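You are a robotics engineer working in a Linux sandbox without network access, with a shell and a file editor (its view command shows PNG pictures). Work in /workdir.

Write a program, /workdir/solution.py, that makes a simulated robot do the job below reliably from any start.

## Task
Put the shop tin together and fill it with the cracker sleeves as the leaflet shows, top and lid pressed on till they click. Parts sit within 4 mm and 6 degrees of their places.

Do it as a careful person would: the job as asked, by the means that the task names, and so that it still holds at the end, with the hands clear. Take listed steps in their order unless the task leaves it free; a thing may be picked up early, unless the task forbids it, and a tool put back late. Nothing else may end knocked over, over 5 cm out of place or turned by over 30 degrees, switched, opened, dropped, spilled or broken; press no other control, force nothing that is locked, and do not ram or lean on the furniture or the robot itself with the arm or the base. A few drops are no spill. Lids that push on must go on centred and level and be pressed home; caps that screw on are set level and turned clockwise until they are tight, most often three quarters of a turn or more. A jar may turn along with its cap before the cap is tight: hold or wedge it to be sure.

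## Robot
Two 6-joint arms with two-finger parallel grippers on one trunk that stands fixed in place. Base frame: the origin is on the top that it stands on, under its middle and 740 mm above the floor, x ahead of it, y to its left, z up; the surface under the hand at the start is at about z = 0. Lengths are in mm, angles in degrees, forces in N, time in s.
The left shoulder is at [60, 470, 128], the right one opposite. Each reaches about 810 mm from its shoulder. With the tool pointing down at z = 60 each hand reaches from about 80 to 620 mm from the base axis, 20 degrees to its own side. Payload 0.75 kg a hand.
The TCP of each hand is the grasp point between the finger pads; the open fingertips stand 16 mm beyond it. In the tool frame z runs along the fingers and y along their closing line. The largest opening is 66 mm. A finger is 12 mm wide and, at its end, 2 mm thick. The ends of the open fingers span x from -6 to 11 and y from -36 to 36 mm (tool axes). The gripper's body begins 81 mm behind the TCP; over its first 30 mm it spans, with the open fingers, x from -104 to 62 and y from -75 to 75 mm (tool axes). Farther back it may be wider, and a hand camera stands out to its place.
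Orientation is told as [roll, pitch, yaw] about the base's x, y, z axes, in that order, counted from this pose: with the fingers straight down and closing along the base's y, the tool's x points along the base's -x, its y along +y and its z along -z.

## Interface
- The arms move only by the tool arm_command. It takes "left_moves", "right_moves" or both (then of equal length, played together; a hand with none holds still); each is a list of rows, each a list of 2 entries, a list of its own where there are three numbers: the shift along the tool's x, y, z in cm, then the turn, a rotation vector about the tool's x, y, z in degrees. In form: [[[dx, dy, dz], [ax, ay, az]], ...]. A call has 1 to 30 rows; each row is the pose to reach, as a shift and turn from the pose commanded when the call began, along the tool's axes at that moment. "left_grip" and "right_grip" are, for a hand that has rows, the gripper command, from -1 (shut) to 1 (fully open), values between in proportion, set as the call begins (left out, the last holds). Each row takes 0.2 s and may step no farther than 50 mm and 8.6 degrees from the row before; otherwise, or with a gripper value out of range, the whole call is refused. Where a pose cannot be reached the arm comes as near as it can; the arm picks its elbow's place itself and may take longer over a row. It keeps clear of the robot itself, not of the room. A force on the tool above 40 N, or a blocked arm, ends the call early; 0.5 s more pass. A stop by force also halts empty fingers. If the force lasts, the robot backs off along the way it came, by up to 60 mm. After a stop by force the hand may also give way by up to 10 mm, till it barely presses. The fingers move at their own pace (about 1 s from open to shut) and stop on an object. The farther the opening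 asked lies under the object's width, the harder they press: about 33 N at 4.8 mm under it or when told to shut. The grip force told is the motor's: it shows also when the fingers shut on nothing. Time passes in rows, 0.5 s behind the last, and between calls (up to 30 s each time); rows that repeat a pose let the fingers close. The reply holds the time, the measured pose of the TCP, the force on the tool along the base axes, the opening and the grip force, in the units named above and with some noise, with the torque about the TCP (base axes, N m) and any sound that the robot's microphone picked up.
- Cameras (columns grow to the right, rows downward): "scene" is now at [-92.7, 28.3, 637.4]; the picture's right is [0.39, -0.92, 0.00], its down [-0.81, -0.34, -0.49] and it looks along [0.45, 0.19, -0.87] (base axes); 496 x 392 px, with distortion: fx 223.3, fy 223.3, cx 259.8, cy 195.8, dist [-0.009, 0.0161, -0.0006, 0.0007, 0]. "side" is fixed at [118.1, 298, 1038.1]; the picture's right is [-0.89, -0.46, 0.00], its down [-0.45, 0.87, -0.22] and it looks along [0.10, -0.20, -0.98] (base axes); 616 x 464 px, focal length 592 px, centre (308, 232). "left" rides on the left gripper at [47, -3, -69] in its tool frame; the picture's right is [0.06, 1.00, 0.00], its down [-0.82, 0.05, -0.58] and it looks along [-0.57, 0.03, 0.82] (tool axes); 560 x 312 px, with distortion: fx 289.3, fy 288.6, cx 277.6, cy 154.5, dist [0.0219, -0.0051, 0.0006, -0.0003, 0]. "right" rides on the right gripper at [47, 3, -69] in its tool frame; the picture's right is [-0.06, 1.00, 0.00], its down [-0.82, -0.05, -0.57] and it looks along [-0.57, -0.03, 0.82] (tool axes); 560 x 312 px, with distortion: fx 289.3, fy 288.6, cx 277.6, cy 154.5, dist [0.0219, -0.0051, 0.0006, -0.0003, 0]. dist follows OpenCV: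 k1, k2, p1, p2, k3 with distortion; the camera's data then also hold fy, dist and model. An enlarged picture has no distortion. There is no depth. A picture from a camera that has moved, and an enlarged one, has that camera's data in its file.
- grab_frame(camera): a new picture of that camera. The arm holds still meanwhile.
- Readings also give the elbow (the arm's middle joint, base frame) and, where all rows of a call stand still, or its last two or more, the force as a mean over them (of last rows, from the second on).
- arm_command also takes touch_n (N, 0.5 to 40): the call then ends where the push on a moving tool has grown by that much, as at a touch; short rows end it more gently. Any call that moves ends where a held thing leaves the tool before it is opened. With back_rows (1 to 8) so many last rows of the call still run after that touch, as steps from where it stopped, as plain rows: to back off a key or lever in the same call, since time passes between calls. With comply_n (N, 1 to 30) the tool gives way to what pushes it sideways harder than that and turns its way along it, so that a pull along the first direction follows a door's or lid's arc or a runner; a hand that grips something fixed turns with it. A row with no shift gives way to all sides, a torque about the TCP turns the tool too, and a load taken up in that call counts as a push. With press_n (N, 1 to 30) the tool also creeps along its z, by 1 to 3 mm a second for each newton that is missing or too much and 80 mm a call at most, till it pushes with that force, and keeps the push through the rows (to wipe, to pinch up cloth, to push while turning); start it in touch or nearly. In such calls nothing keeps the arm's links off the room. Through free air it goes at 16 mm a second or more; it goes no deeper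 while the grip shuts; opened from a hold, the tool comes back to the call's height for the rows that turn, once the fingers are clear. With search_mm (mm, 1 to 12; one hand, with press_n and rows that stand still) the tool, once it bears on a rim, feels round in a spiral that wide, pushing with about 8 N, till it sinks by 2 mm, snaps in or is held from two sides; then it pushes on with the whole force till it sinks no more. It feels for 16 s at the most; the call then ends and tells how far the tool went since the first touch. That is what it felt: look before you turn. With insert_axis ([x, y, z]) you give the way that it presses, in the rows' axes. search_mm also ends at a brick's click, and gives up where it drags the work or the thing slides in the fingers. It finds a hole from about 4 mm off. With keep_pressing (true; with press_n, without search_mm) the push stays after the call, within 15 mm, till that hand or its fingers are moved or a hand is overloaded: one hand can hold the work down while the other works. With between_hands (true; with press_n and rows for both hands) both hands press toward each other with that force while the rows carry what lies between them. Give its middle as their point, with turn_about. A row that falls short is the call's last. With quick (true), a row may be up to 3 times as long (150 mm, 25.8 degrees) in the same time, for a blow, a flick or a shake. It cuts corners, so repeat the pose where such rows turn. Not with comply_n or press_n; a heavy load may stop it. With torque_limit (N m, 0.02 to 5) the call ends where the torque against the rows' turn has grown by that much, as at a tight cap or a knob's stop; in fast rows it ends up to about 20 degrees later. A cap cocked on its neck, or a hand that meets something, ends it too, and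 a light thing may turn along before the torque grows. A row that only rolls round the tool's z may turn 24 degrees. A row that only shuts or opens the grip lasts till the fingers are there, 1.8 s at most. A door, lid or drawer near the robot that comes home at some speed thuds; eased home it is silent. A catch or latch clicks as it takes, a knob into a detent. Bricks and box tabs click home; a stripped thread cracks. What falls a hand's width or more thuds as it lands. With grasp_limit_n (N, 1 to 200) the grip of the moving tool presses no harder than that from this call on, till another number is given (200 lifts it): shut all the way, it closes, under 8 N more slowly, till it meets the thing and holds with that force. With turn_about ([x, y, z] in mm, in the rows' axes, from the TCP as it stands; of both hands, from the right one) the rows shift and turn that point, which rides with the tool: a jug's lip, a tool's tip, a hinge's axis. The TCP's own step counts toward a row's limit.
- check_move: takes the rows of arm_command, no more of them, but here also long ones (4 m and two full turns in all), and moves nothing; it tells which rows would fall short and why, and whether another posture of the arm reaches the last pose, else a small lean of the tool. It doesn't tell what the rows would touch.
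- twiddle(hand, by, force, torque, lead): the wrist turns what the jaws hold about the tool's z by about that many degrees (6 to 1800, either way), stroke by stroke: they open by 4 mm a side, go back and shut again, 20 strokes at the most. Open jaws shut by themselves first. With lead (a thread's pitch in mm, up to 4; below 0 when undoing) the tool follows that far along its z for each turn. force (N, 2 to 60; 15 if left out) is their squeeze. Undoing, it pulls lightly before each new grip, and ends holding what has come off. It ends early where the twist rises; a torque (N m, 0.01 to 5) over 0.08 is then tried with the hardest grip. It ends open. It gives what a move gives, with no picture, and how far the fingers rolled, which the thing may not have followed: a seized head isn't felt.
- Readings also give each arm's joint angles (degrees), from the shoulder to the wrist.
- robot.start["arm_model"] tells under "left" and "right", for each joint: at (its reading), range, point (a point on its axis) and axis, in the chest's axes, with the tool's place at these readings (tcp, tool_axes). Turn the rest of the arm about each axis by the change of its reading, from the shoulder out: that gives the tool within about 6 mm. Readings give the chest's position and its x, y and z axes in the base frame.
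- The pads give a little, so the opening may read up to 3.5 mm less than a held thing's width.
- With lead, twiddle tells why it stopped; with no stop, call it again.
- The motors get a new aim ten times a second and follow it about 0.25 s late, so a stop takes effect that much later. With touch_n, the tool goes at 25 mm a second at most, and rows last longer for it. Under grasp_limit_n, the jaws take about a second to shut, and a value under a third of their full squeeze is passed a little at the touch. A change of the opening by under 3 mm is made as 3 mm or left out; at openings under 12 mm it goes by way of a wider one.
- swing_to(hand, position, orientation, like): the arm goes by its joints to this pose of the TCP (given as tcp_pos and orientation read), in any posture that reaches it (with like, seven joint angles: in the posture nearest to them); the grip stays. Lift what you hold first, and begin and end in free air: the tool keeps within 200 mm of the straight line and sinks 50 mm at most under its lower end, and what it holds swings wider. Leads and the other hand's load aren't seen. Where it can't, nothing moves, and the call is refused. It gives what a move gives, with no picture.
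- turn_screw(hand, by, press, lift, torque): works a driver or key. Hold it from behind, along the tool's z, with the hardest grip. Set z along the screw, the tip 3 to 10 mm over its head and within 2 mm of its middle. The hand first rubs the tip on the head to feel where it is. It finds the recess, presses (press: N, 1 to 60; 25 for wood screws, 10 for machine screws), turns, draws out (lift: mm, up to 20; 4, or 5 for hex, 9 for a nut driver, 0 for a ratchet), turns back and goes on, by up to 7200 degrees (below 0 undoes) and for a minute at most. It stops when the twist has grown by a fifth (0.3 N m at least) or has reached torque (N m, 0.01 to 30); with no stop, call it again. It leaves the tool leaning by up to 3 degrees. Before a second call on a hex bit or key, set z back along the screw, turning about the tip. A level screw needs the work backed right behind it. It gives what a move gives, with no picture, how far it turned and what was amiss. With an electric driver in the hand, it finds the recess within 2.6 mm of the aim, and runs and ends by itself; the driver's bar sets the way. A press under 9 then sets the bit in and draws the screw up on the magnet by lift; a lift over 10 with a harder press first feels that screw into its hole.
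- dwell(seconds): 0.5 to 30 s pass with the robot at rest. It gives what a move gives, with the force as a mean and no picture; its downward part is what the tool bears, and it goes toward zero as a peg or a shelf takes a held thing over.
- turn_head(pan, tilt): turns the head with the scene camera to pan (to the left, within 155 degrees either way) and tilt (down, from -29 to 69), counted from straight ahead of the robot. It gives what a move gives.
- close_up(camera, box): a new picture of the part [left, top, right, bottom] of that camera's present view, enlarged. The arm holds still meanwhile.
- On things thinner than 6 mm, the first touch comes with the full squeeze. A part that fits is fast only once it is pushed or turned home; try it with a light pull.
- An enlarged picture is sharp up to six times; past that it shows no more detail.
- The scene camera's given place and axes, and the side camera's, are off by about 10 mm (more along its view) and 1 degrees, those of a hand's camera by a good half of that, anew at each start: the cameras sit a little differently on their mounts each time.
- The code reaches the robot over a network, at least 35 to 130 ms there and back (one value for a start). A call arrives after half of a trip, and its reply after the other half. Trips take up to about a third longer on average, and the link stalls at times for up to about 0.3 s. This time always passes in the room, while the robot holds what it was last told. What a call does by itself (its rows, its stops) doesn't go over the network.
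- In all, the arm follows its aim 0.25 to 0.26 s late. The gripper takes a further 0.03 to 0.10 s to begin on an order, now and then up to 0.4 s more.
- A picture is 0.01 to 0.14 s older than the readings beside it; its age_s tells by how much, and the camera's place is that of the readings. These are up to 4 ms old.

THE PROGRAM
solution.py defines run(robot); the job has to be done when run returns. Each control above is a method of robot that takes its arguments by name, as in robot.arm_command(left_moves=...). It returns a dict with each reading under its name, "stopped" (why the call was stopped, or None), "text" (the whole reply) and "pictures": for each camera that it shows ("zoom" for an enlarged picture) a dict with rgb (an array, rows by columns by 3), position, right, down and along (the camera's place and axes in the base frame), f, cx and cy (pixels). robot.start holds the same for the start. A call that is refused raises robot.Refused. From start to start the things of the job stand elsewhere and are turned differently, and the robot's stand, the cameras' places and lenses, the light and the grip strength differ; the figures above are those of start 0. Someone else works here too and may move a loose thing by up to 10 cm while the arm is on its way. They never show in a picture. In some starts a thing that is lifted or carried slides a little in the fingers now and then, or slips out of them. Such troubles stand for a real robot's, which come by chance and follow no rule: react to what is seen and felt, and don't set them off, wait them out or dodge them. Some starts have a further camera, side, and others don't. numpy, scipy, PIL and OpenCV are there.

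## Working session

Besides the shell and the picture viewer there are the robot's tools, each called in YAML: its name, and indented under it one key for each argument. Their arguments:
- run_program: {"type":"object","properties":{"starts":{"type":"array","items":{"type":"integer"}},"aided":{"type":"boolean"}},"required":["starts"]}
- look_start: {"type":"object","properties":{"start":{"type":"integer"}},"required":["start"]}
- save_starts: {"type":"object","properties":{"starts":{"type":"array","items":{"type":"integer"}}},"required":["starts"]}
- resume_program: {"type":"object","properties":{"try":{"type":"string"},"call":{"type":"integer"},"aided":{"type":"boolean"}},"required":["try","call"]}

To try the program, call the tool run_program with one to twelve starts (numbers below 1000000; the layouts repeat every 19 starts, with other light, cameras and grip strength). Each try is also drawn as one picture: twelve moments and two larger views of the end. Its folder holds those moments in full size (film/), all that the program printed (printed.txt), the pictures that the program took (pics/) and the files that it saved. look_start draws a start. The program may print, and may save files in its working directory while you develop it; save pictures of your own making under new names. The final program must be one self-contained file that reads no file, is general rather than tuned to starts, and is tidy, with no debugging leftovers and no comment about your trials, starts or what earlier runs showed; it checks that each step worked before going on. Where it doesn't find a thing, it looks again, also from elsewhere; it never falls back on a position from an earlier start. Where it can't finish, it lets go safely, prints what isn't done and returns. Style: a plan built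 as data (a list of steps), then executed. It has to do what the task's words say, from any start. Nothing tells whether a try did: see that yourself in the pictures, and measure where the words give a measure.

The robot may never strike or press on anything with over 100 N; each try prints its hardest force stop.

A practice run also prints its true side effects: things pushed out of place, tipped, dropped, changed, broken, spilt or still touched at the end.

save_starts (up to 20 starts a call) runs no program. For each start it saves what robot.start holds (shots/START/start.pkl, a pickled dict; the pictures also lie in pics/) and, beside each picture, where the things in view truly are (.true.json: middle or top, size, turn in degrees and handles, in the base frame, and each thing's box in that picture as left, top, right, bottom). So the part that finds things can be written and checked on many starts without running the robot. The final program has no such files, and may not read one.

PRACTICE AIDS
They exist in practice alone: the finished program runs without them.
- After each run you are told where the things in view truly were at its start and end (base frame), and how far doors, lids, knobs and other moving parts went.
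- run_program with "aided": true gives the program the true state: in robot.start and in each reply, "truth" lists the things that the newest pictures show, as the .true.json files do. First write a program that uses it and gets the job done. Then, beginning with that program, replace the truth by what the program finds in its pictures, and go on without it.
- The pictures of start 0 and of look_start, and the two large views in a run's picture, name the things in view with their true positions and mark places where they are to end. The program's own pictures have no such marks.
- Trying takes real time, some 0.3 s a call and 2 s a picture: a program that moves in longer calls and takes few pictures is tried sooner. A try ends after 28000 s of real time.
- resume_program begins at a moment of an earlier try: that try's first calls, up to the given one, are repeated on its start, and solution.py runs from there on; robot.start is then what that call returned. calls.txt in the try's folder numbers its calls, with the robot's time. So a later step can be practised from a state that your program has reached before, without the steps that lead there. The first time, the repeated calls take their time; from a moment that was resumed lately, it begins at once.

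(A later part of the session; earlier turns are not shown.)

```bash
cd /workdir; cat > lst.py <<'E'
import json,pickle,sys
for s in range(19):
    st=pickle.load(open(f'shots/{s}/start.pkl','rb'))
    th={}
    for c in st['pictures']:
        try: d=json.load(open(f'shots/{s}/pics/000_{c}.true.json'))
        except: continue
        for t in d['things']:
            th[(t['name'],tuple(t['centre']))]=t
    print('==',s,list(st['pictures']),st['left_tcp_pos'],st['right_tcp_pos'],st['head pan, tilt'],st['chest position'], st['pictures']['scene']['position'],st['pictures']['scene']['f'],st['pictures']['scene']['rgb'].shape,st['pictures']['left']['f'],st['pictures']['left']['rgb'].shape)
    for k,t in th.items():
        print('   ',t['name'],t['centre'],t['size'],t['yaw'],t['tilt'],{a:b for a,b in t.items() if a not in('name','centre','size','yaw','tilt','box','foot_top_z')} or '')
E
python3 lst.py
```

```text
== 0 ['scene', 'right', 'left', 'side'] [306.0, 178.9, 246.1] [343.9, -84.8, 245.4] [22.8, 60.8] [0.1, 0.2, 128.0] [-92.7  28.3 637.4] 223.3 (392, 496, 3) 289.3 (312, 560, 3)
    blue shop tin [310.0, 41.0, 58.0] [142.0, 142.0, 115.0] -87.0 0 
    clear pane [215.0, 301.0, 74.0] [104.0, 3.0, 124.0] -102.0 2 
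    clear pane [260.0, 292.0, 74.0] [104.0, 3.0, 124.0] -102.0 2 
    clear pane [304.0, 283.0, 74.0] [104.0, 3.0, 124.0] -102.0 2 
    white divider [345.0, 274.0, 62.0] [118.0, 3.0, 100.0] -102.0 0 
    brown divider [390.0, 265.0, 62.0] [118.0, 3.0, 100.0] -102.0 0 
    green cracker sleeve [143.0, 47.0, 63.0] [50.0, 50.0, 126.0] -95.0 0 
    green cracker sleeve [438.0, 9.0, 63.0] [50.0, 50.0, 126.0] 122.0 0 
    pink cracker sleeve [472.0, 139.0, 63.0] [50.0, 50.0, 126.0] -81.0 0 
    pink cracker sleeve [451.0, -89.0, 63.0] [50.0, 50.0, 126.0] -82.0 0 
    blue tin top [303.0, -140.0, 26.0] [144.0, 144.0, 51.0] 1.0 0 
    red tin lid [355.0, 440.0, 20.0] [99.0, 99.0, 40.0] -2.0 0 
    slotted block [301.0, 283.0, 17.0] [100.0, 216.0, 34.0] -102.0 0 
    small green cracker [356.0, -285.0, 14.0] [55.0, 55.0, 12.0] -20.0 0 
    small green cracker [271.0, -285.0, 14.0] [55.0, 55.0, 12.0] -90.0 0 
    small green cracker [441.0, -285.0, 14.0] [55.0, 55.0, 12.0] 50.0 0 
== 1 ['scene', 'right', 'left', 'side'] [341.8, 94.0, 247.1] [306.3, -177.3, 248.1] [11.3, 61.6] [0.1, -0.1, 128.0] [-89.3  14.2 636.5] 205.7 (392, 496, 3) 289.3 (312, 560, 3)
    blue shop tin [361.0, 16.0, 58.0] [142.0, 142.0, 115.0] 4.0 0 
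    clear pane [279.0, 173.0, 74.0] [104.0, 3.0, 124.0] -90.0 2 
    clear pane [324.0, 173.0, 74.0] [104.0, 3.0, 124.0] -90.0 2 
    clear pane [369.0, 173.0, 74.0] [104.0, 3.0, 124.0] -90.0 2 
    white divider [412.0, 173.0, 62.0] [118.0, 3.0, 100.0] -90.0 0 
    brown divider [457.0, 173.0, 62.0] [118.0, 3.0, 100.0] -90.0 0 
    green cracker sleeve [575.0, -204.0, 63.0] [50.0, 50.0, 126.0] 161.0 0 
    green cracker sleeve [440.0, -128.0, 63.0] [50.0, 50.0, 126.0] 128.0 0 
    pink cracker sleeve [199.0, 62.0, 63.0] [50.0, 50.0, 126.0] 67.0 0 
    pink cracker sleeve [384.0, -250.0, 63.0] [50.0, 50.0, 126.0] -3.0 0 
    blue tin top [240.0, -182.0, 26.0] [144.0, 144.0, 51.0] -160.0 0 
    red tin lid [278.0, 345.0, 20.0] [99.0, 99.0, 40.0] 45.0 0 
    slotted block [367.0, 173.0, 17.0] [100.0, 216.0, 34.0] -90.0 0 
    small green cracker [271.0, -335.0, 14.0] [55.0, 55.0, 12.0] -90.0 0 
    small green cracker [356.0, -335.0, 14.0] [55.0, 55.0, 12.0] -20.0 0 
    small green cracker [441.0, -335.0, 14.0] [55.0, 55.0, 12.0] 50.0 0 
== 2 ['scene', 'right', 'left', 'side'] [321.4, 149.9, 246.8] [321.7, -148.4, 247.8] [5.9, 51.8] [-0.0, -0.0, 128.0] [-75.8   8.8 650. ] 248.4 (392, 496, 3) 289.3 (312, 560, 3)
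    blue shop tin [428.0, 5.0, 58.0] [142.0, 142.0, 115.0] 75.0 0 
    clear pane [206.0, 199.0, 74.0] [104.0, 3.0, 124.0] -97.0 2 
    clear pane [251.0, 193.0, 74.0] [104.0, 3.0, 124.0] -97.0 2 
    clear pane [296.0, 187.0, 74.0] [104.0, 3.0, 124.0] -97.0 2 
    white divider [338.0, 182.0, 62.0] [118.0, 3.0, 100.0] -97.0 0 
    brown divider [383.0, 176.0, 62.0] [118.0, 3.0, 100.0] -97.0 0 
    green cracker sleeve [401.0, -138.0, 63.0] [50.0, 50.0, 126.0] -178.0 0 
    green cracker sleeve [398.0, -222.0, 63.0] [50.0, 50.0, 126.0] 81.0 0 
    pink cracker sleeve [203.0, 14.0, 63.0] [50.0, 50.0, 126.0] 24.0 0 
    pink cracker sleeve [582.0, -200.0, 63.0] [50.0, 50.0, 126.0] -115.0 0 
    blue tin top [197.0, -166.0, 26.0] [144.0, 144.0, 51.0] 80.0 0 
    red tin lid [321.0, 373.0, 20.0] [99.0, 99.0, 40.0] -62.0 0 
    slotted block [294.0, 188.0, 17.0] [100.0, 216.0, 34.0] -97.0 0 
    small green cracker [356.0, -335.0, 14.0] [55.0, 55.0, 12.0] -20.0 0 
    small green cracker [271.0, -335.0, 14.0] [55.0, 55.0, 12.0] -90.0 0 
    small green cracker [441.0, -335.0, 14.0] [55.0, 55.0, 12.0] 50.0 0 
== 3 ['scene', 'right', 'left', 'side'] [329.6, 130.8, 267.7] [334.8, -116.3, 246.9] [-1.3, 53.2] [-0.1, 0.1, 128.0] [-77.1  -1.9 647.8] 215.9 (392, 496, 3) 289.3 (312, 560, 3)
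    blue shop tin [215.0, 5.0, 58.0] [142.0, 142.0, 115.0] 101.0 0 
    clear pane [148.0, 201.0, 74.0] [104.0, 3.0, 124.0] -97.0 2 
    clear pane [193.0, 195.0, 74.0] [104.0, 3.0, 124.0] -97.0 2 
    clear pane [237.0, 190.0, 74.0] [104.0, 3.0, 124.0] -97.0 2 
    white divider [280.0, 184.0, 62.0] [118.0, 3.0, 100.0] -97.0 0 
    brown divider [324.0, 179.0, 62.0] [118.0, 3.0, 100.0] -97.0 0 
    green cracker sleeve [457.0, 115.0, 63.0] [50.0, 50.0, 126.0] -1.0 0 
    green cracker sleeve [435.0, 1.0, 63.0] [50.0, 50.0, 126.0] 128.0 0 
    pink cracker sleeve [460.0, -110.0, 63.0] [50.0, 50.0, 126.0] -108.0 0 
    pink cracker sleeve [605.0, -233.0, 63.0] [50.0, 50.0, 126.0] 8.0 0 
    blue tin top [253.0, -185.0, 26.0] [144.0, 144.0, 51.0] -171.0 0 
    red tin lid [449.0, 313.0, 20.0] [99.0, 99.0, 40.0] 158.0 0 
    slotted block [235.0, 190.0, 17.0] [100.0, 216.0, 34.0] -97.0 0 
    small green cracker [356.0, -335.0, 14.0] [55.0, 55.0, 12.0] -20.0 0 
    small green cracker [271.0, -335.0, 14.0] [55.0, 55.0, 12.0] -90.0 0 
    small green cracker [441.0, -335.0, 14.0] [55.0, 55.0, 12.0] 50.0 0 
== 4 ['scene', 'right', 'left', 'side'] [329.3, 132.1, 246.9] [265.6, -115.9, 291.4] [14.8, 54.6] [-0.0, 0.0, 127.9] [-81.4  20.8 645.8] 237.6 (392, 496, 3) 289.3 (312, 560, 3)
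    blue shop tin [230.0, 38.0, 58.0] [142.0, 142.0, 115.0] -86.0 0 
    clear pane [225.0, 188.0, 74.0] [104.0, 3.0, 124.0] -71.0 2 
    clear pane [268.0, 203.0, 74.0] [104.0, 3.0, 124.0] -71.0 2 
    clear pane [310.0, 218.0, 74.0] [104.0, 3.0, 124.0] -71.0 2 
    white divider [351.0, 232.0, 62.0] [118.0, 3.0, 100.0] -71.0 0 
    brown divider [393.0, 246.0, 62.0] [118.0, 3.0, 100.0] -71.0 0 
    green cracker sleeve [559.0, -209.0, 63.0] [50.0, 50.0, 126.0] -149.0 0 
    green cracker sleeve [447.0, 56.0, 63.0] [50.0, 50.0, 126.0] -6.0 0 
    pink cracker sleeve [353.0, -25.0, 63.0] [50.0, 50.0, 126.0] 69.0 0 
    pink cracker sleeve [441.0, -30.0, 63.0] [50.0, 50.0, 126.0] 103.0 0 
    blue tin top [339.0, -156.0, 26.0] [144.0, 144.0, 51.0] -91.0 0 
    red tin lid [288.0, 402.0, 20.0] [99.0, 99.0, 40.0] 25.0 0 
    slotted block [308.0, 217.0, 17.0] [100.0, 216.0, 34.0] -71.0 0 
    tin leaflet [624.0, 70.0, 133.0] [420.0, 193.0, 265.0] -86.0 0 
    small green cracker [271.0, -335.0, 14.0] [55.0, 55.0, 12.0] -90.0 0 
    small green cracker [356.0, -335.0, 14.0] [55.0, 55.0, 12.0] -20.0 0 
== 5 ['scene', 'right', 'left', 'side'] [348.5, 66.9, 245.1] [342.6, -239.6, 247.3] [1.2, 54.2] [-0.0, -0.1, 128.1] [-78.3   1.6 646.4] 217.5 (392, 496, 3) 289.3 (312, 560, 3)
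    blue shop tin [220.0, -40.0, 58.0] [142.0, 142.0, 115.0] -91.0 0 
    clear pane [114.0, 117.0, 74.0] [104.0, 3.0, 124.0] -93.0 2 
    clear pane [159.0, 115.0, 74.0] [104.0, 3.0, 124.0] -93.0 2 
    clear pane [204.0, 113.0, 74.0] [104.0, 3.0, 124.0] -93.0 2 
    white divider [247.0, 111.0, 62.0] [118.0, 3.0, 100.0] -93.0 0 
    brown divider [292.0, 109.0, 62.0] [118.0, 3.0, 100.0] -93.0 0 
    green cracker sleeve [402.0, -41.0, 63.0] [50.0, 50.0, 126.0] -68.0 0 
    green cracker sleeve [382.0, -121.0, 63.0] [50.0, 50.0, 126.0] 11.0 0 
    pink cracker sleeve [353.0, -262.0, 63.0] [50.0, 50.0, 126.0] 12.0 0 
    pink cracker sleeve [552.0, -297.0, 63.0] [50.0, 50.0, 126.0] -33.0 0 
    blue tin top [160.0, -237.0, 26.0] [144.0, 144.0, 51.0] 21.0 0 
    red tin lid [86.0, 286.0, 20.0] [99.0, 99.0, 40.0] 115.0 0 
    slotted block [202.0, 113.0, 17.0] [100.0, 216.0, 34.0] -93.0 0 
    tin leaflet [582.0, 98.0, 133.0] [420.0, 193.0, 265.0] -87.0 0 
    small green cracker [306.0, -385.0, 14.0] [55.0, 55.0, 12.0] -20.0 0 
    small green cracker [391.0, -385.0, 14.0] [55.0, 55.0, 12.0] 50.0 0 
== 6 ['scene', 'right', 'left', 'side'] [337.2, 108.7, 244.8] [329.1, -131.8, 246.2] [-2.1, 59.1] [-0.1, 0.1, 128.0] [-84.7  -2.8 639.6] 227.4 (392, 496, 3) 289.3 (312, 560, 3)
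    blue shop tin [285.0, -51.0, 58.0] [142.0, 142.0, 115.0] -88.0 0 
    clear pane [207.0, 148.0, 74.0] [104.0, 3.0, 124.0] -97.0 2 
    clear pane [252.0, 143.0, 74.0] [104.0, 3.0, 124.0] -97.0 2 
    clear pane [297.0, 137.0, 74.0] [104.0, 3.0, 124.0] -97.0 2 
    white divider [339.0, 131.0, 62.0] [118.0, 3.0, 100.0] -97.0 0 
    brown divider [384.0, 125.0, 62.0] [118.0, 3.0, 100.0] -97.0 0 
    green cracker sleeve [429.0, -177.0, 63.0] [50.0, 50.0, 126.0] -100.0 0 
    green cracker sleeve [466.0, -299.0, 63.0] [50.0, 50.0, 126.0] 107.0 0 
    pink cracker sleeve [383.0, -267.0, 63.0] [50.0, 50.0, 126.0] -118.0 0 
    pink cracker sleeve [447.0, 15.0, 63.0] [50.0, 50.0, 126.0] -21.0 0 
    blue tin top [202.0, -241.0, 26.0] [144.0, 144.0, 51.0] -101.0 0 
    red tin lid [310.0, 310.0, 20.0] [99.0, 99.0, 40.0] -21.0 0 
    slotted block [294.0, 137.0, 17.0] [100.0, 216.0, 34.0] -97.0 0 
    tin leaflet [593.0, 43.0, 133.0] [420.0, 193.0, 265.0] -90.0 0 
    small green cracker [306.0, -385.0, 14.0] [55.0, 55.0, 12.0] -20.0 0 
    small green cracker [391.0, -385.0, 14.0] [55.0, 55.0, 12.0] 50.0 0 
== 7 ['scene', 'right', 'left', 'side'] [320.8, 150.9, 282.6] [338.9, -104.0, 246.1] [4.3, 50.6] [-0.1, 0.1, 127.8] [-74.2   6.5 651.7] 193.4 (392, 496, 3) 289.3 (312, 560, 3)
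    blue shop tin [276.0, 23.0, 58.0] [142.0, 142.0, 115.0] 161.0 0 
    clear pane [259.0, 252.0, 74.0] [104.0, 3.0, 124.0] -102.0 2 
    clear pane [303.0, 243.0, 74.0] [104.0, 3.0, 124.0] -102.0 2 
    clear pane [347.0, 233.0, 74.0] [104.0, 3.0, 124.0] -102.0 2 
    white divider [389.0, 225.0, 62.0] [118.0, 3.0, 100.0] -102.0 0 
    brown divider [433.0, 215.0, 62.0] [118.0, 3.0, 100.0] -102.0 0 
    green cracker sleeve [425.0, -204.0, 63.0] [50.0, 50.0, 126.0] -19.0 0 
    green cracker sleeve [465.0, -95.0, 63.0] [50.0, 50.0, 126.0] -93.0 0 
    pink cracker sleeve [551.0, -334.0, 63.0] [50.0, 50.0, 126.0] 149.0 0 
    pink cracker sleeve [453.0, 73.0, 63.0] [50.0, 50.0, 126.0] 166.0 0 
    blue tin top [223.0, -173.0, 26.0] [144.0, 144.0, 51.0] -163.0 0 
    red tin lid [146.0, 220.0, 20.0] [99.0, 99.0, 40.0] 169.0 0 
    slotted block [345.0, 234.0, 17.0] [100.0, 216.0, 34.0] -102.0 0 
    small green cracker [356.0, -335.0, 14.0] [55.0, 55.0, 12.0] -20.0 0 
    small green cracker [271.0, -335.0, 14.0] [55.0, 55.0, 12.0] -90.0 0 
    tin leaflet [625.0, -4.0, 133.0] [420.0, 193.0, 265.0] -94.0 0 
== 8 ['scene', 'right', 'left', 'side'] [264.8, 120.1, 289.0] [307.9, -174.8, 248.4] [-0.3, 56.3] [0.1, -0.2, 127.9] [-8.090e+01 -4.000e-01  6.434e+02] 261.1 (392, 496, 3) 289.3 (312, 560, 3)
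    blue shop tin [336.0, 4.0, 58.0] [142.0, 142.0, 115.0] -98.0 0 
    clear pane [267.0, 169.0, 74.0] [104.0, 3.0, 124.0] -92.0 2 
    clear pane [312.0, 167.0, 74.0] [104.0, 3.0, 124.0] -92.0 2 
    clear pane [357.0, 165.0, 74.0] [104.0, 3.0, 124.0] -92.0 2 
    white divider [400.0, 163.0, 62.0] [118.0, 3.0, 100.0] -92.0 0 
    brown divider [445.0, 161.0, 62.0] [118.0, 3.0, 100.0] -92.0 0 
    green cracker sleeve [150.0, 7.0, 63.0] [50.0, 50.0, 126.0] -52.0 0 
    green cracker sleeve [389.0, -228.0, 63.0] [50.0, 50.0, 126.0] -137.0 0 
    pink cracker sleeve [453.0, -147.0, 63.0] [50.0, 50.0, 126.0] 175.0 0 
    pink cracker sleeve [587.0, -203.0, 63.0] [50.0, 50.0, 126.0] 147.0 0 
    blue tin top [248.0, -185.0, 26.0] [144.0, 144.0, 51.0] -77.0 0 
    red tin lid [391.0, 324.0, 20.0] [99.0, 99.0, 40.0] 129.0 0 
    small green cracker [271.0, -335.0, 14.0] [55.0, 55.0, 12.0] -90.0 0 
    small green cracker [356.0, -335.0, 14.0] [55.0, 55.0, 12.0] -20.0 0 
    slotted block [355.0, 165.0, 17.0] [100.0, 216.0, 34.0] -92.0 0 
    small green cracker [441.0, -335.0, 14.0] [55.0, 55.0, 12.0] 50.0 0 
== 9 ['scene', 'right', 'left', 'side'] [333.7, 119.7, 270.4] [321.6, -148.2, 247.3] [1.7, 56.2] [-0.0, -0.1, 127.7] [-80.8   2.3 643.6] 201.4 (392, 496, 3) 289.3 (312, 560, 3)
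    blue shop tin [262.0, 21.0, 58.0] [142.0, 142.0, 115.0] -84.0 0 
    clear pane [209.0, 216.0, 74.0] [104.0, 3.0, 124.0] -102.0 2 
    clear pane [253.0, 207.0, 74.0] [104.0, 3.0, 124.0] -102.0 2 
    clear pane [297.0, 198.0, 74.0] [104.0, 3.0, 124.0] -102.0 2 
    white divider [339.0, 189.0, 62.0] [118.0, 3.0, 100.0] -102.0 0 
    brown divider [383.0, 180.0, 62.0] [118.0, 3.0, 100.0] -102.0 0 
    green cracker sleeve [365.0, -182.0, 63.0] [50.0, 50.0, 126.0] -71.0 0 
    green cracker sleeve [601.0, -198.0, 63.0] [50.0, 50.0, 126.0] 175.0 0 
    pink cracker sleeve [451.0, -220.0, 63.0] [50.0, 50.0, 126.0] -175.0 0 
    pink cracker sleeve [437.0, -99.0, 63.0] [50.0, 50.0, 126.0] -8.0 0 
    blue tin top [126.0, -173.0, 26.0] [144.0, 144.0, 51.0] -23.0 0 
    red tin lid [299.0, 405.0, 20.0] [99.0, 99.0, 40.0] 35.0 0 
    slotted block [295.0, 198.0, 17.0] [100.0, 216.0, 34.0] -102.0 0 
    small green cracker [356.0, -335.0, 14.0] [55.0, 55.0, 12.0] -20.0 0 
    small green cracker [271.0, -335.0, 14.0] [55.0, 55.0, 12.0] -90.0 0 
    small green cracker [441.0, -335.0, 14.0] [55.0, 55.0, 12.0] 50.0 0 
== 10 ['scene', 'right', 'left', 'side'] [283.1, 66.2, 288.1] [307.1, -176.2, 247.3] [8.1, 58.3] [-0.0, -0.0, 127.9] [-84.2  10.8 640.7] 217.1 (392, 496, 3) 289.3 (312, 560, 3)
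    blue shop tin [285.0, -4.0, 58.0] [142.0, 142.0, 115.0] -82.0 0 
    clear pane [194.0, 203.0, 74.0] [104.0, 3.0, 124.0] -101.0 2 
    clear pane [238.0, 194.0, 74.0] [104.0, 3.0, 124.0] -101.0 2 
    clear pane [282.0, 186.0, 74.0] [104.0, 3.0, 124.0] -101.0 2 
    white divider [324.0, 178.0, 62.0] [118.0, 3.0, 100.0] -101.0 0 
    brown divider [368.0, 169.0, 62.0] [118.0, 3.0, 100.0] -101.0 0 
    green cracker sleeve [375.0, -178.0, 63.0] [50.0, 50.0, 126.0] -153.0 0 
    green cracker sleeve [428.0, 47.0, 63.0] [50.0, 50.0, 126.0] -60.0 0 
    pink cracker sleeve [450.0, -55.0, 63.0] [50.0, 50.0, 126.0] 132.0 0 
    pink cracker sleeve [536.0, -297.0, 63.0] [50.0, 50.0, 126.0] 154.0 0 
    blue tin top [211.0, -206.0, 26.0] [144.0, 144.0, 51.0] -88.0 0 
    red tin lid [397.0, 380.0, 20.0] [99.0, 99.0, 40.0] -121.0 0 
    small green cracker [271.0, -335.0, 14.0] [55.0, 55.0, 12.0] -90.0 0 
    small green cracker [356.0, -335.0, 14.0] [55.0, 55.0, 12.0] -20.0 0 
    slotted block [280.0, 186.0, 17.0] [100.0, 216.0, 34.0] -101.0 0 
    small green cracker [441.0, -335.0, 14.0] [55.0, 55.0, 12.0] 50.0 0 
== 11 ['scene', 'right', 'left', 'side'] [314.9, 162.6, 248.1] [322.1, -147.0, 247.8] [9.1, 56.4] [0.1, -0.0, 128.0] [-82.1  12.6 643.2] 239.4 (392, 496, 3) 289.3 (312, 560, 3)
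    blue shop tin [177.0, 21.0, 58.0] [142.0, 142.0, 115.0] 5.0 0 
    clear pane [226.0, 196.0, 74.0] [104.0, 3.0, 124.0] -97.0 2 
    clear pane [271.0, 191.0, 74.0] [104.0, 3.0, 124.0] -97.0 2 
    clear pane [316.0, 186.0, 74.0] [104.0, 3.0, 124.0] -97.0 2 
    white divider [358.0, 181.0, 62.0] [118.0, 3.0, 100.0] -97.0 0 
    brown divider [403.0, 176.0, 62.0] [118.0, 3.0, 100.0] -97.0 0 
    green cracker sleeve [399.0, -2.0, 63.0] [50.0, 50.0, 126.0] 66.0 0 
    green cracker sleeve [482.0, 100.0, 63.0] [50.0, 50.0, 126.0] 153.0 0 
    pink cracker sleeve [443.0, -202.0, 63.0] [50.0, 50.0, 126.0] -73.0 0 
    pink cracker sleeve [561.0, -224.0, 63.0] [50.0, 50.0, 126.0] 72.0 0 
    blue tin top [273.0, -181.0, 26.0] [144.0, 144.0, 51.0] 150.0 0 
    red tin lid [249.0, 328.0, 20.0] [99.0, 99.0, 40.0] 166.0 0 
    slotted block [314.0, 186.0, 17.0] [100.0, 216.0, 34.0] -97.0 0 
    small green cracker [356.0, -335.0, 14.0] [55.0, 55.0, 12.0] -20.0 0 
    small green cracker [271.0, -335.0, 14.0] [55.0, 55.0, 12.0] -90.0 0 
    small green cracker [441.0, -335.0, 14.0] [55.0, 55.0, 12.0] 50.0 0 
== 12 ['scene', 'right', 'left', 'side'] [339.7, 102.4, 246.0] [333.4, -119.0, 246.4] [0.8, 59.3] [0.1, 0.1, 128.0] [-84.9   1.1 639.4] 214.4 (392, 496, 3) 289.3 (312, 560, 3)
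    blue shop tin [235.0, 21.0, 58.0] [142.0, 142.0, 115.0] 87.0 0 
    clear pane [243.0, 185.0, 74.0] [104.0, 3.0, 124.0] -90.0 2 
    clear pane [288.0, 185.0, 74.0] [104.0, 3.0, 124.0] -90.0 2 
    clear pane [333.0, 185.0, 74.0] [104.0, 3.0, 124.0] -90.0 2 
    white divider [376.0, 185.0, 62.0] [118.0, 3.0, 100.0] -90.0 0 
    brown divider [421.0, 185.0, 62.0] [118.0, 3.0, 100.0] -90.0 0 
    green cracker sleeve [411.0, -43.0, 63.0] [50.0, 50.0, 126.0] -114.0 0 
    green cracker sleeve [409.0, 59.0, 63.0] [50.0, 50.0, 126.0] 18.0 0 
    pink cracker sleeve [412.0, -169.0, 63.0] [50.0, 50.0, 126.0] -175.0 0 
    pink cracker sleeve [602.0, -212.0, 63.0] [50.0, 50.0, 126.0] -107.0 0 
    blue tin top [268.0, -181.0, 26.0] [144.0, 144.0, 51.0] -175.0 0 
    red tin lid [125.0, 247.0, 20.0] [99.0, 99.0, 40.0] 94.0 0 
    slotted block [331.0, 185.0, 17.0] [100.0, 216.0, 34.0] -90.0 0 
    small green cracker [356.0, -335.0, 14.0] [55.0, 55.0, 12.0] -20.0 0 
    small green cracker [271.0, -335.0, 14.0] [55.0, 55.0, 12.0] -90.0 0 
    tin leaflet [627.0, 101.0, 133.0] [420.0, 193.0, 265.0] -92.0 0 
== 13 ['scene', 'right', 'left', 'side'] [324.2, 143.0, 246.9] [327.5, -135.4, 246.8] [12.8, 66.8] [0.0, -0.1, 128.0] [-97.2  14.3 630.2] 195.5 (392, 496, 3) 289.3 (312, 560, 3)
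    blue shop tin [330.0, 4.0, 58.0] [142.0, 142.0, 115.0] 85.0 0 
    clear pane [220.0, 173.0, 74.0] [104.0, 3.0, 124.0] -87.0 2 
    clear pane [265.0, 175.0, 74.0] [104.0, 3.0, 124.0] -87.0 2 
    clear pane [310.0, 178.0, 74.0] [104.0, 3.0, 124.0] -87.0 2 
    white divider [353.0, 180.0, 62.0] [118.0, 3.0, 100.0] -87.0 0 
    brown divider [398.0, 183.0, 62.0] [118.0, 3.0, 100.0] -87.0 0 
    green cracker sleeve [478.0, -1.0, 63.0] [50.0, 50.0, 126.0] 54.0 0 
    green cracker sleeve [486.0, -122.0, 63.0] [50.0, 50.0, 126.0] 92.0 0 
    pink cracker sleeve [363.0, -189.0, 63.0] [50.0, 50.0, 126.0] -79.0 0 
    pink cracker sleeve [475.0, -204.0, 63.0] [50.0, 50.0, 126.0] 174.0 0 
    blue tin top [130.0, -167.0, 26.0] [144.0, 144.0, 51.0] -167.0 0 
    red tin lid [212.0, 339.0, 20.0] [99.0, 99.0, 40.0] -145.0 0 
    slotted block [308.0, 178.0, 17.0] [100.0, 216.0, 34.0] -87.0 0 
    small green cracker [356.0, -335.0, 14.0] [55.0, 55.0, 12.0] -20.0 0 
    small green cracker [271.0, -335.0, 14.0] [55.0, 55.0, 12.0] -90.0 0 
    small green cracker [441.0, -335.0, 14.0] [55.0, 55.0, 12.0] 50.0 0 
== 14 ['scene', 'right', 'left', 'side'] [311.1, 169.9, 246.9] [346.9, -72.5, 245.3] [12.0, 55.3] [0.0, -0.1, 128.1] [-81.4  16.8 644.9] 266.6 (392, 496, 3) 289.3 (312, 560, 3)
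    blue shop tin [307.0, 63.0, 58.0] [142.0, 142.0, 115.0] -69.0 0 
    clear pane [282.0, 225.0, 74.0] [104.0, 3.0, 124.0] -78.0 2 
    clear pane [326.0, 234.0, 74.0] [104.0, 3.0, 124.0] -78.0 2 
    clear pane [370.0, 244.0, 74.0] [104.0, 3.0, 124.0] -78.0 2 
    white divider [411.0, 253.0, 62.0] [118.0, 3.0, 100.0] -78.0 0 
    brown divider [455.0, 262.0, 62.0] [118.0, 3.0, 100.0] -78.0 0 
    green cracker sleeve [126.0, 80.0, 63.0] [50.0, 50.0, 126.0] -128.0 0 
    green cracker sleeve [476.0, -32.0, 63.0] [50.0, 50.0, 126.0] -156.0 0 
    pink cracker sleeve [552.0, -284.0, 63.0] [50.0, 50.0, 126.0] -85.0 0 
    pink cracker sleeve [468.0, -167.0, 63.0] [50.0, 50.0, 126.0] -133.0 0 
    blue tin top [341.0, -139.0, 26.0] [144.0, 144.0, 51.0] 4.0 0 
    red tin lid [236.0, 422.0, 20.0] [99.0, 99.0, 40.0] -124.0 0 
    slotted block [367.0, 243.0, 17.0] [100.0, 216.0, 34.0] -78.0 0 
    small green cracker [356.0, -285.0, 14.0] [55.0, 55.0, 12.0] -20.0 0 
    small green cracker [271.0, -285.0, 14.0] [55.0, 55.0, 12.0] -90.0 0 
    small green cracker [441.0, -285.0, 14.0] [55.0, 55.0, 12.0] 50.0 0 
== 15 ['scene', 'right', 'left', 'side'] [334.9, 115.2, 246.0] [316.0, -161.1, 285.4] [9.3, 59.2] [0.2, 0.1, 128.1] [-85.7  12.2 639.5] 230.5 (392, 496, 3) 289.3 (312, 560, 3)
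    blue shop tin [269.0, -42.0, 58.0] [142.0, 142.0, 115.0] -90.0 0 
    clear pane [95.0, 163.0, 74.0] [104.0, 3.0, 124.0] -99.0 2 
    clear pane [140.0, 156.0, 74.0] [104.0, 3.0, 124.0] -99.0 2 
    clear pane [184.0, 149.0, 74.0] [104.0, 3.0, 124.0] -99.0 2 
    white divider [226.0, 142.0, 62.0] [118.0, 3.0, 100.0] -99.0 0 
    brown divider [271.0, 135.0, 62.0] [118.0, 3.0, 100.0] -99.0 0 
    green cracker sleeve [120.0, 23.0, 63.0] [50.0, 50.0, 126.0] 78.0 0 
    green cracker sleeve [389.0, 43.0, 63.0] [50.0, 50.0, 126.0] 84.0 0 
    pink cracker sleeve [412.0, -136.0, 63.0] [50.0, 50.0, 126.0] -114.0 0 
    pink cracker sleeve [588.0, -235.0, 63.0] [50.0, 50.0, 126.0] -10.0 0 
    blue tin top [215.0, -242.0, 26.0] [144.0, 144.0, 51.0] -83.0 0 
    red tin lid [114.0, 307.0, 20.0] [99.0, 99.0, 40.0] -99.0 0 
    slotted block [182.0, 149.0, 17.0] [100.0, 216.0, 34.0] -99.0 0 
    tin leaflet [582.0, 31.0, 133.0] [420.0, 193.0, 265.0] -88.0 0 
    small green cracker [306.0, -385.0, 14.0] [55.0, 55.0, 12.0] -20.0 0 
    small green cracker [391.0, -385.0, 14.0] [55.0, 55.0, 12.0] 50.0 0 
== 16 ['scene', 'right', 'left', 'side'] [343.3, 88.4, 245.2] [315.9, -160.9, 247.2] [-1.7, 56.2] [-0.0, -0.1, 128.0] [-80.7  -2.3 643.6] 253.6 (392, 496, 3) 289.3 (312, 560, 3)
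    blue shop tin [242.0, 16.0, 58.0] [142.0, 142.0, 115.0] -94.0 0 
    clear pane [57.0, 193.0, 74.0] [104.0, 3.0, 124.0] -97.0 2 
    clear pane [102.0, 187.0, 74.0] [104.0, 3.0, 124.0] -97.0 2 
    clear pane [147.0, 181.0, 74.0] [104.0, 3.0, 124.0] -97.0 2 
    white divider [189.0, 176.0, 62.0] [118.0, 3.0, 100.0] -97.0 0 
    brown divider [234.0, 170.0, 62.0] [118.0, 3.0, 100.0] -97.0 0 
    green cracker sleeve [550.0, -169.0, 63.0] [50.0, 50.0, 126.0] 130.0 0 
    green cracker sleeve [392.0, -101.0, 63.0] [50.0, 50.0, 126.0] -33.0 0 
    pink cracker sleeve [387.0, 131.0, 63.0] [50.0, 50.0, 126.0] 145.0 0 
    pink cracker sleeve [405.0, -187.0, 63.0] [50.0, 50.0, 126.0] -4.0 0 
    blue tin top [160.0, -175.0, 26.0] [144.0, 144.0, 51.0] 10.0 0 
    red tin lid [295.0, 331.0, 20.0] [99.0, 99.0, 40.0] 78.0 0 
    tin leaflet [584.0, 112.0, 133.0] [420.0, 193.0, 265.0] -93.0 0 
    small green cracker [306.0, -335.0, 14.0] [55.0, 55.0, 12.0] -20.0 0 
    small green cracker [391.0, -335.0, 14.0] [55.0, 55.0, 12.0] 50.0 0 
    small green cracker [221.0, -335.0, 14.0] [55.0, 55.0, 12.0] -90.0 0 
== 17 ['scene', 'right', 'left', 'side'] [319.2, 154.6, 246.3] [266.3, -115.2, 296.6] [-0.8, 49.7] [-0.1, 0.0, 128.1] [-72.9  -1.1 653. ] 250.9 (392, 496, 3) 289.3 (312, 560, 3)
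    blue shop tin [316.0, 10.0, 58.0] [142.0, 142.0, 115.0] -90.0 0 
    clear pane [257.0, 155.0, 74.0] [104.0, 3.0, 124.0] -72.0 2 
    clear pane [300.0, 169.0, 74.0] [104.0, 3.0, 124.0] -72.0 2 
    clear pane [343.0, 183.0, 74.0] [104.0, 3.0, 124.0] -72.0 2 
    white divider [383.0, 197.0, 62.0] [118.0, 3.0, 100.0] -72.0 0 
    brown divider [426.0, 211.0, 62.0] [118.0, 3.0, 100.0] -72.0 0 
    green cracker sleeve [463.0, -141.0, 63.0] [50.0, 50.0, 126.0] -108.0 0 
    green cracker sleeve [508.0, -232.0, 63.0] [50.0, 50.0, 126.0] -101.0 0 
    pink cracker sleeve [450.0, 48.0, 63.0] [50.0, 50.0, 126.0] -53.0 0 
    pink cracker sleeve [489.0, -64.0, 63.0] [50.0, 50.0, 126.0] -102.0 0 
    blue tin top [272.0, -178.0, 26.0] [144.0, 144.0, 51.0] 123.0 0 
    red tin lid [374.0, 347.0, 20.0] [99.0, 99.0, 40.0] -21.0 0 
    slotted block [341.0, 183.0, 17.0] [100.0, 216.0, 34.0] -72.0 0 
    small green cracker [271.0, -335.0, 14.0] [55.0, 55.0, 12.0] -90.0 0 
    tin leaflet [642.0, 57.0, 133.0] [420.0, 193.0, 265.0] -88.0 0 
    small green cracker [356.0, -335.0, 14.0] [55.0, 55.0, 12.0] -20.0 0 
== 18 ['scene', 'right', 'left', 'side'] [314.8, 162.7, 246.3] [311.3, -169.3, 246.8] [8.3, 56.4] [0.1, -0.0, 128.0] [-81.8  11.4 643.3] 260.9 (392, 496, 3) 289.3 (312, 560, 3)
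    blue shop tin [287.0, 2.0, 58.0] [142.0, 142.0, 115.0] -95.0 0 
    clear pane [284.0, 168.0, 74.0] [104.0, 3.0, 124.0] -78.0 2 
    clear pane [328.0, 177.0, 74.0] [104.0, 3.0, 124.0] -78.0 2 
    clear pane [372.0, 187.0, 74.0] [104.0, 3.0, 124.0] -78.0 2 
    white divider [414.0, 195.0, 62.0] [118.0, 3.0, 100.0] -78.0 0 
    brown divider [458.0, 204.0, 62.0] [118.0, 3.0, 100.0] -78.0 0 
    green cracker sleeve [629.0, -210.0, 63.0] [50.0, 50.0, 126.0] -87.0 0 
    green cracker sleeve [452.0, -101.0, 63.0] [50.0, 50.0, 126.0] -97.0 0 
    pink cracker sleeve [389.0, -214.0, 63.0] [50.0, 50.0, 126.0] -101.0 0 
    pink cracker sleeve [469.0, -14.0, 63.0] [50.0, 50.0, 126.0] -60.0 0 
    blue tin top [218.0, -175.0, 26.0] [144.0, 144.0, 51.0] -81.0 0 
    red tin lid [76.0, 156.0, 20.0] [99.0, 99.0, 40.0] 34.0 0 
    slotted block [370.0, 186.0, 17.0] [100.0, 216.0, 34.0] -78.0 0 
    small green cracker [356.0, -335.0, 14.0] [55.0, 55.0, 12.0] -20.0 0 
    small green cracker [271.0, -335.0, 14.0] [55.0, 55.0, 12.0] -90.0 0 
    small green cracker [441.0, -335.0, 14.0] [55.0, 55.0, 12.0] 50.0 0 
```

```bash
cd /workdir; mkdir -p v; python3 -c "
from PIL import Image
for k in range(0,19,6):
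    im=Image.new('RGB',(496*3,392*2))
    for i in range(6):
        if k+i<19:
            p=Image.open(f'shots/{k+i}/pics/000_scene.png'); im.paste(p,((i%3)*496,(i//3)*392))
    im.save(f'v/scene{k}.png')
"
```

```text
(no output)
```

View /workdir/v/scene0.png

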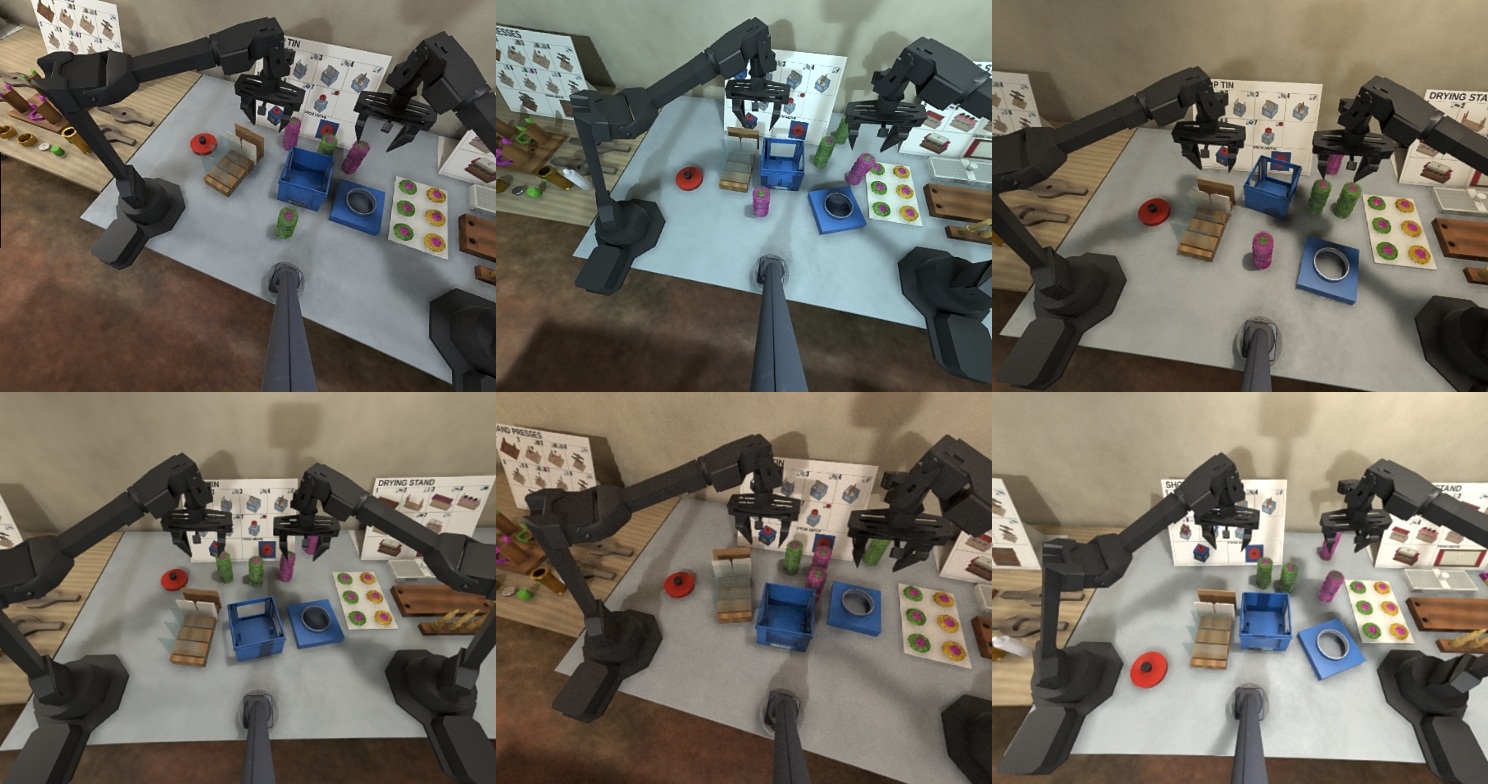

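View /workdir/v/scene6.png

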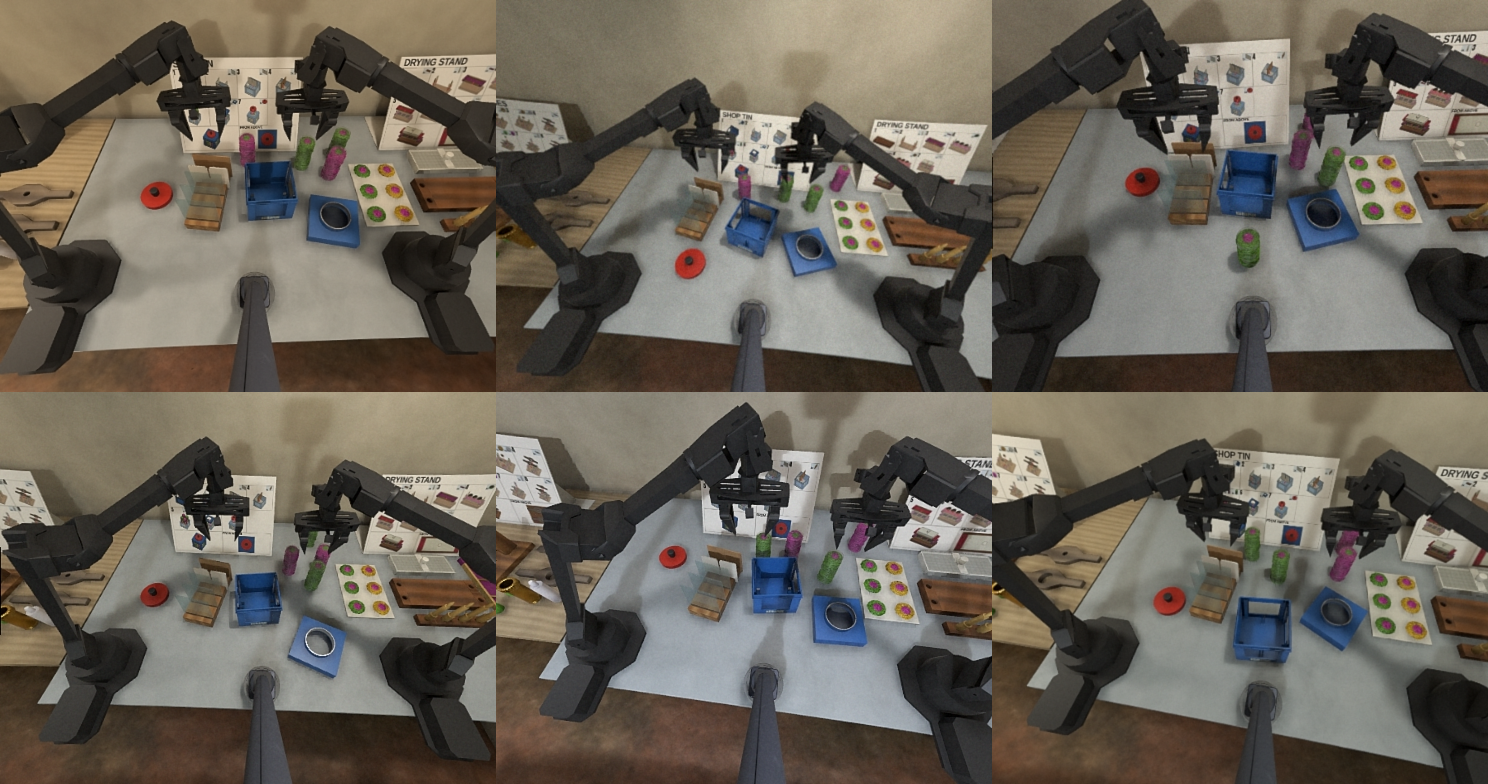

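```bash
cd /workdir; cat > solution.py <<'E'
import numpy as np
def proj(p,X):
    d=np.array(X,float)-p['position']
    z=d@p['along']; return p['cx']+p['f']*(d@p['right'])/z, p['cy']+p['f']*(d@p['down'])/z
def zoom(robot,cam,p,X,w,h=None):
    h=h or w*p['rgb'].shape[0]/p['rgb'].shape[1]
    u,v=proj(p,X)
    r=robot.close_up(camera=cam,box=[int(u-w/2),int(v-h/2),int(u+w/2),int(v+h/2)])
    print(r['text'][:300]); print({k:(v.shape if k=='rgb' else v) for k,v in r['pictures']['zoom'].items()})
def run(robot):
    s=robot.start
    T={}
    for t in s['truth']: T.setdefault(t['name'],[]).append(t)
    r=robot.swing_to(hand='left',position=[250,420,300],orientation=[0,0,0]); print(r['text'])
    r=robot.swing_to(hand='right',position=[250,-420,300],orientation=[0,0,0]); print(r['text'])
    r=robot.turn_head(pan=0,tilt=45); print(r['text'], r['pictures'].keys())
    r=robot.grab_frame(camera='scene'); p=r['pictures']['scene']
    for t in r['truth']: T.setdefault(t['name'],[]).append(t)
    L=T['tin leaflet'][0]['centre']
    zoom(robot,'scene',p,L,150)
    for dy in(105,-105):
        for dz in (50,-50):
            zoom(robot,'scene',p,[L[0]+dz*0.7,L[1]+dy,L[2]+dz],75)
    zoom(robot,'scene',p,T['blue shop tin'][0]['centre'],90)
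    zoom(robot,'scene',p,T['slotted block'][0]['centre'],110)
    zoom(robot,'scene',p,T['blue tin top'][0]['centre'],90)
    zoom(robot,'scene',p,T['red tin lid'][0]['centre'],70)
    r=robot.grab_frame(camera='side'); p=r['pictures']['side']
    zoom(robot,'side',p,T['blue shop tin'][0]['centre'],170)
    zoom(robot,'side',p,T['slotted block'][0]['centre'],200)
E
```

```text
(no output)
```

run_program:
  starts: [0]
  aided: true

```text
start 0: the program crashed; ended at 5 s after 4 calls; force stops 0; side effects: none; picture: runs/002_start0/film.png
truly, at the start (base frame, mm): blue shop tin middle [310.0, 41.0, 58.0], turned -87.0 degrees; clear pane middle [215.0, 301.0, 74.0], turned -102.0 degrees; clear pane middle [260.0, 292.0, 74.0], turned -102.0 degrees; clear pane middle [304.0, 283.0, 74.0], turned -102.0 degrees; white divider middle [345.0, 274.0, 62.0], turned -102.0 degrees; brown divider middle [390.0, 265.0, 62.0], turned -102.0 degrees; green cracker sleeve middle [143.0, 47.0, 63.0], turned -95.0 degrees; green cracker sleeve middle [438.0, 9.0, 63.0], turned 122.0 degrees; pink cracker sleeve middle [472.0, 139.0, 63.0], turned -81.0 degrees; pink cracker sleeve middle [451.0, -89.0, 63.0], turned -82.0 degrees; blue tin top middle [303.0, -140.0, 26.0], turned 1.0 degrees; red tin lid middle [355.0, 440.0, 20.0], turned -2.0 degrees; slotted block middle [301.0, 283.0, 17.0], turned -102.0 degrees; small green cracker middle [356.0, -285.0, 14.0], turned -20.0 degrees; small green cracker middle [271.0, -285.0, 14.0], turned -90.0 degrees; small green cracker middle [441.0, -285.0, 14.0], turned 50.0 degrees
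truly, at the end (base frame, mm): blue shop tin middle [310.0, 41.0, 58.0], turned -87.0 degrees; clear pane middle [215.0, 301.0, 74.0], turned -102.0 degrees; clear pane middle [260.0, 292.0, 74.0], turned -102.0 degrees; clear pane middle [304.0, 283.0, 74.0], turned -102.0 degrees; white divider middle [345.0, 274.0, 62.0], turned -102.0 degrees; brown divider middle [390.0, 265.0, 62.0], turned -102.0 degrees; green cracker sleeve middle [143.0, 47.0, 63.0], turned -95.0 degrees; green cracker sleeve middle [438.0, 9.0, 63.0], turned 122.0 degrees; pink cracker sleeve middle [472.0, 139.0, 63.0], turned -81.0 degrees; pink cracker sleeve middle [451.0, -89.0, 63.0], turned -82.0 degrees; blue tin top middle [303.0, -140.0, 26.0], turned 1.0 degrees; red tin lid middle [355.0, 440.0, 20.0], turned -2.0 degrees; bamboo post middle [228.0, -508.0, 69.0], turned -90.0 degrees; small yellow cracker middle [271.0, -371.0, 14.0], turned -60.0 degrees; small yellow cracker middle [356.0, -371.0, 14.0], turned 10.0 degrees; small green cracker middle [271.0, -285.0, 14.0], turned -90.0 degrees
clock: 1.5
left_tcp_pos: [254.3, 417.1, 297.8]
left_orientation: [0.1, 0.5, -0.2]
left_force: [5.6, -3.0, 6.4]
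left_torque: [-0.13, -0.26, -0.02]
left_opening: 66.0
left_grip_force: 0.1
left_joint angles: [15.2, -27.8, 0.0, 103.0, 0.0, 105.2, 15.0]
left_elbow: [-24.0, 492.9, 420.9]
right_tcp_pos: [343.8, -84.9, 245.6]
right_orientation: [-0.6, 0.5, 0.0]
right_force: [-4.9, -7.1, -5.4]
right_torque: [0.2, -0.16, -0.01]
right_opening: 66.0
right_grip_force: 0.1
right_joint angles: [53.6, 27.6, 0.0, 47.1, 0.0, 106.1, 53.5]
right_elbow: [174.0, -316.0, 366.0]
chest position: [0.1, 0.2, 128.0]
chest axes: [[1.0, 0.0001, 0.0], [-0.0001, 1.0, 0.0], [0.0, 0.0, 1.0]]
head pan, tilt: [22.8, 60.8]
clock: 3.4
left_tcp_pos: [253.9, 418.5, 297.0]
left_orientation: [0.1, 0.6, -0.1]
left_force: [5.9, -3.2, 4.5]
left_torque: [-0.05, -0.24, 0.04]
left_opening: 66.0
left_grip_force: 0.0
left_joint angles: [14.9, -27.8, 0.0, 103.2, 0.0, 105.3, 14.8]
left_elbow: [-25.0, 492.0, 421.0]
right_tcp_pos: [253.5, -418.0, 296.8]
right_orientation: [-0.2, 1.2, -0.3]
right_force: [6.3, 3.0, 7.0]
right_torque: [-0.01, 0.27, -0.01]
right_opening: 66.0
right_grip_force: 0.1
right_joint angles: [15.0, -27.5, 0.0, 103.1, 0.1, 105.7, 15.2]
right_elbow: [-23.0, -492.1, 421.9]
chest position: [0.1, 0.2, 128.0]
chest axes: [[1.0, -0.0001, 0.0], [0.0001, 1.0, 0.0], [0.0, 0.0, 1.0]]
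head pan, tilt: [22.8, 60.8]
clock: 4.7
left_tcp_pos: [253.7, 418.7, 296.8]
left_orientation: [0.1, 0.7, 0.0]
left_force: [5.0, -2.0, 3.7]
left_torque: [-0.09, -0.23, -0.01]
left_opening: 66.0
left_grip_force: 0.0
left_joint angles: [14.9, -27.9, 0.0, 103.3, 0.0, 105.3, 14.8]
left_elbow: [-25.0, 492.0, 421.0]
right_tcp_pos: [253.2, -418.4, 296.3]
right_orientation: [-0.3, 1.2, -0.3]
right_force: [6.4, 2.4, 6.4]
right_torque: [-0.07, 0.25, -0.01]
right_opening: 66.0
right_grip_force: 0.0
right_joint angles: [14.9, -27.6, 0.0, 103.2, 0.1, 105.7, 15.2]
right_elbow: [-22.9, -492.0, 421.0]
chest position: [0.1, 0.2, 128.0]
chest axes: [[1.0, 0.0, 0.0], [0.0, 1.0, 0.0], [0.0, 0.0, 1.0]]
head pan, tilt: [0.0, 45.0] dict_keys([])
Traceback (most recent call last):
  File "solution.py", line 19, in run
    L=T['tin leaflet'][0]['centre']
      ~^^^^^^^^^^^^^^^
KeyError: 'tin leaflet'
```

```bash
cd /workdir; sed -i "s/L=T\['tin leaflet'\]\[0\]\['centre'\]/L=[625,110,133]/" solution.py; ls -R runs | head -40; cat runs/002_start0/calls.txt
```

```text
runs:
002_start0

runs/002_start0:
calls.txt
film
film.png
pics
printed.txt
solution.py

runs/002_start0/film:
00_0s.png
01_0s.png
02_0s.png
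03_5s.png
04_5s.png
05_5s.png
06_5s.png
07_5s.png
08_5s.png
09_5s.png
10_5s.png
11_5s.png

runs/002_start0/pics:
000_left.json
000_left.png
000_right.json
000_right.png
000_scene.json
000_scene.png
000_side.json
000_side.png
004_scene.json
004_scene.png
1 1.5 s swing_to
2 3.4 s swing_to
3 4.7 s turn_head
4 4.8 s grab_frame
```

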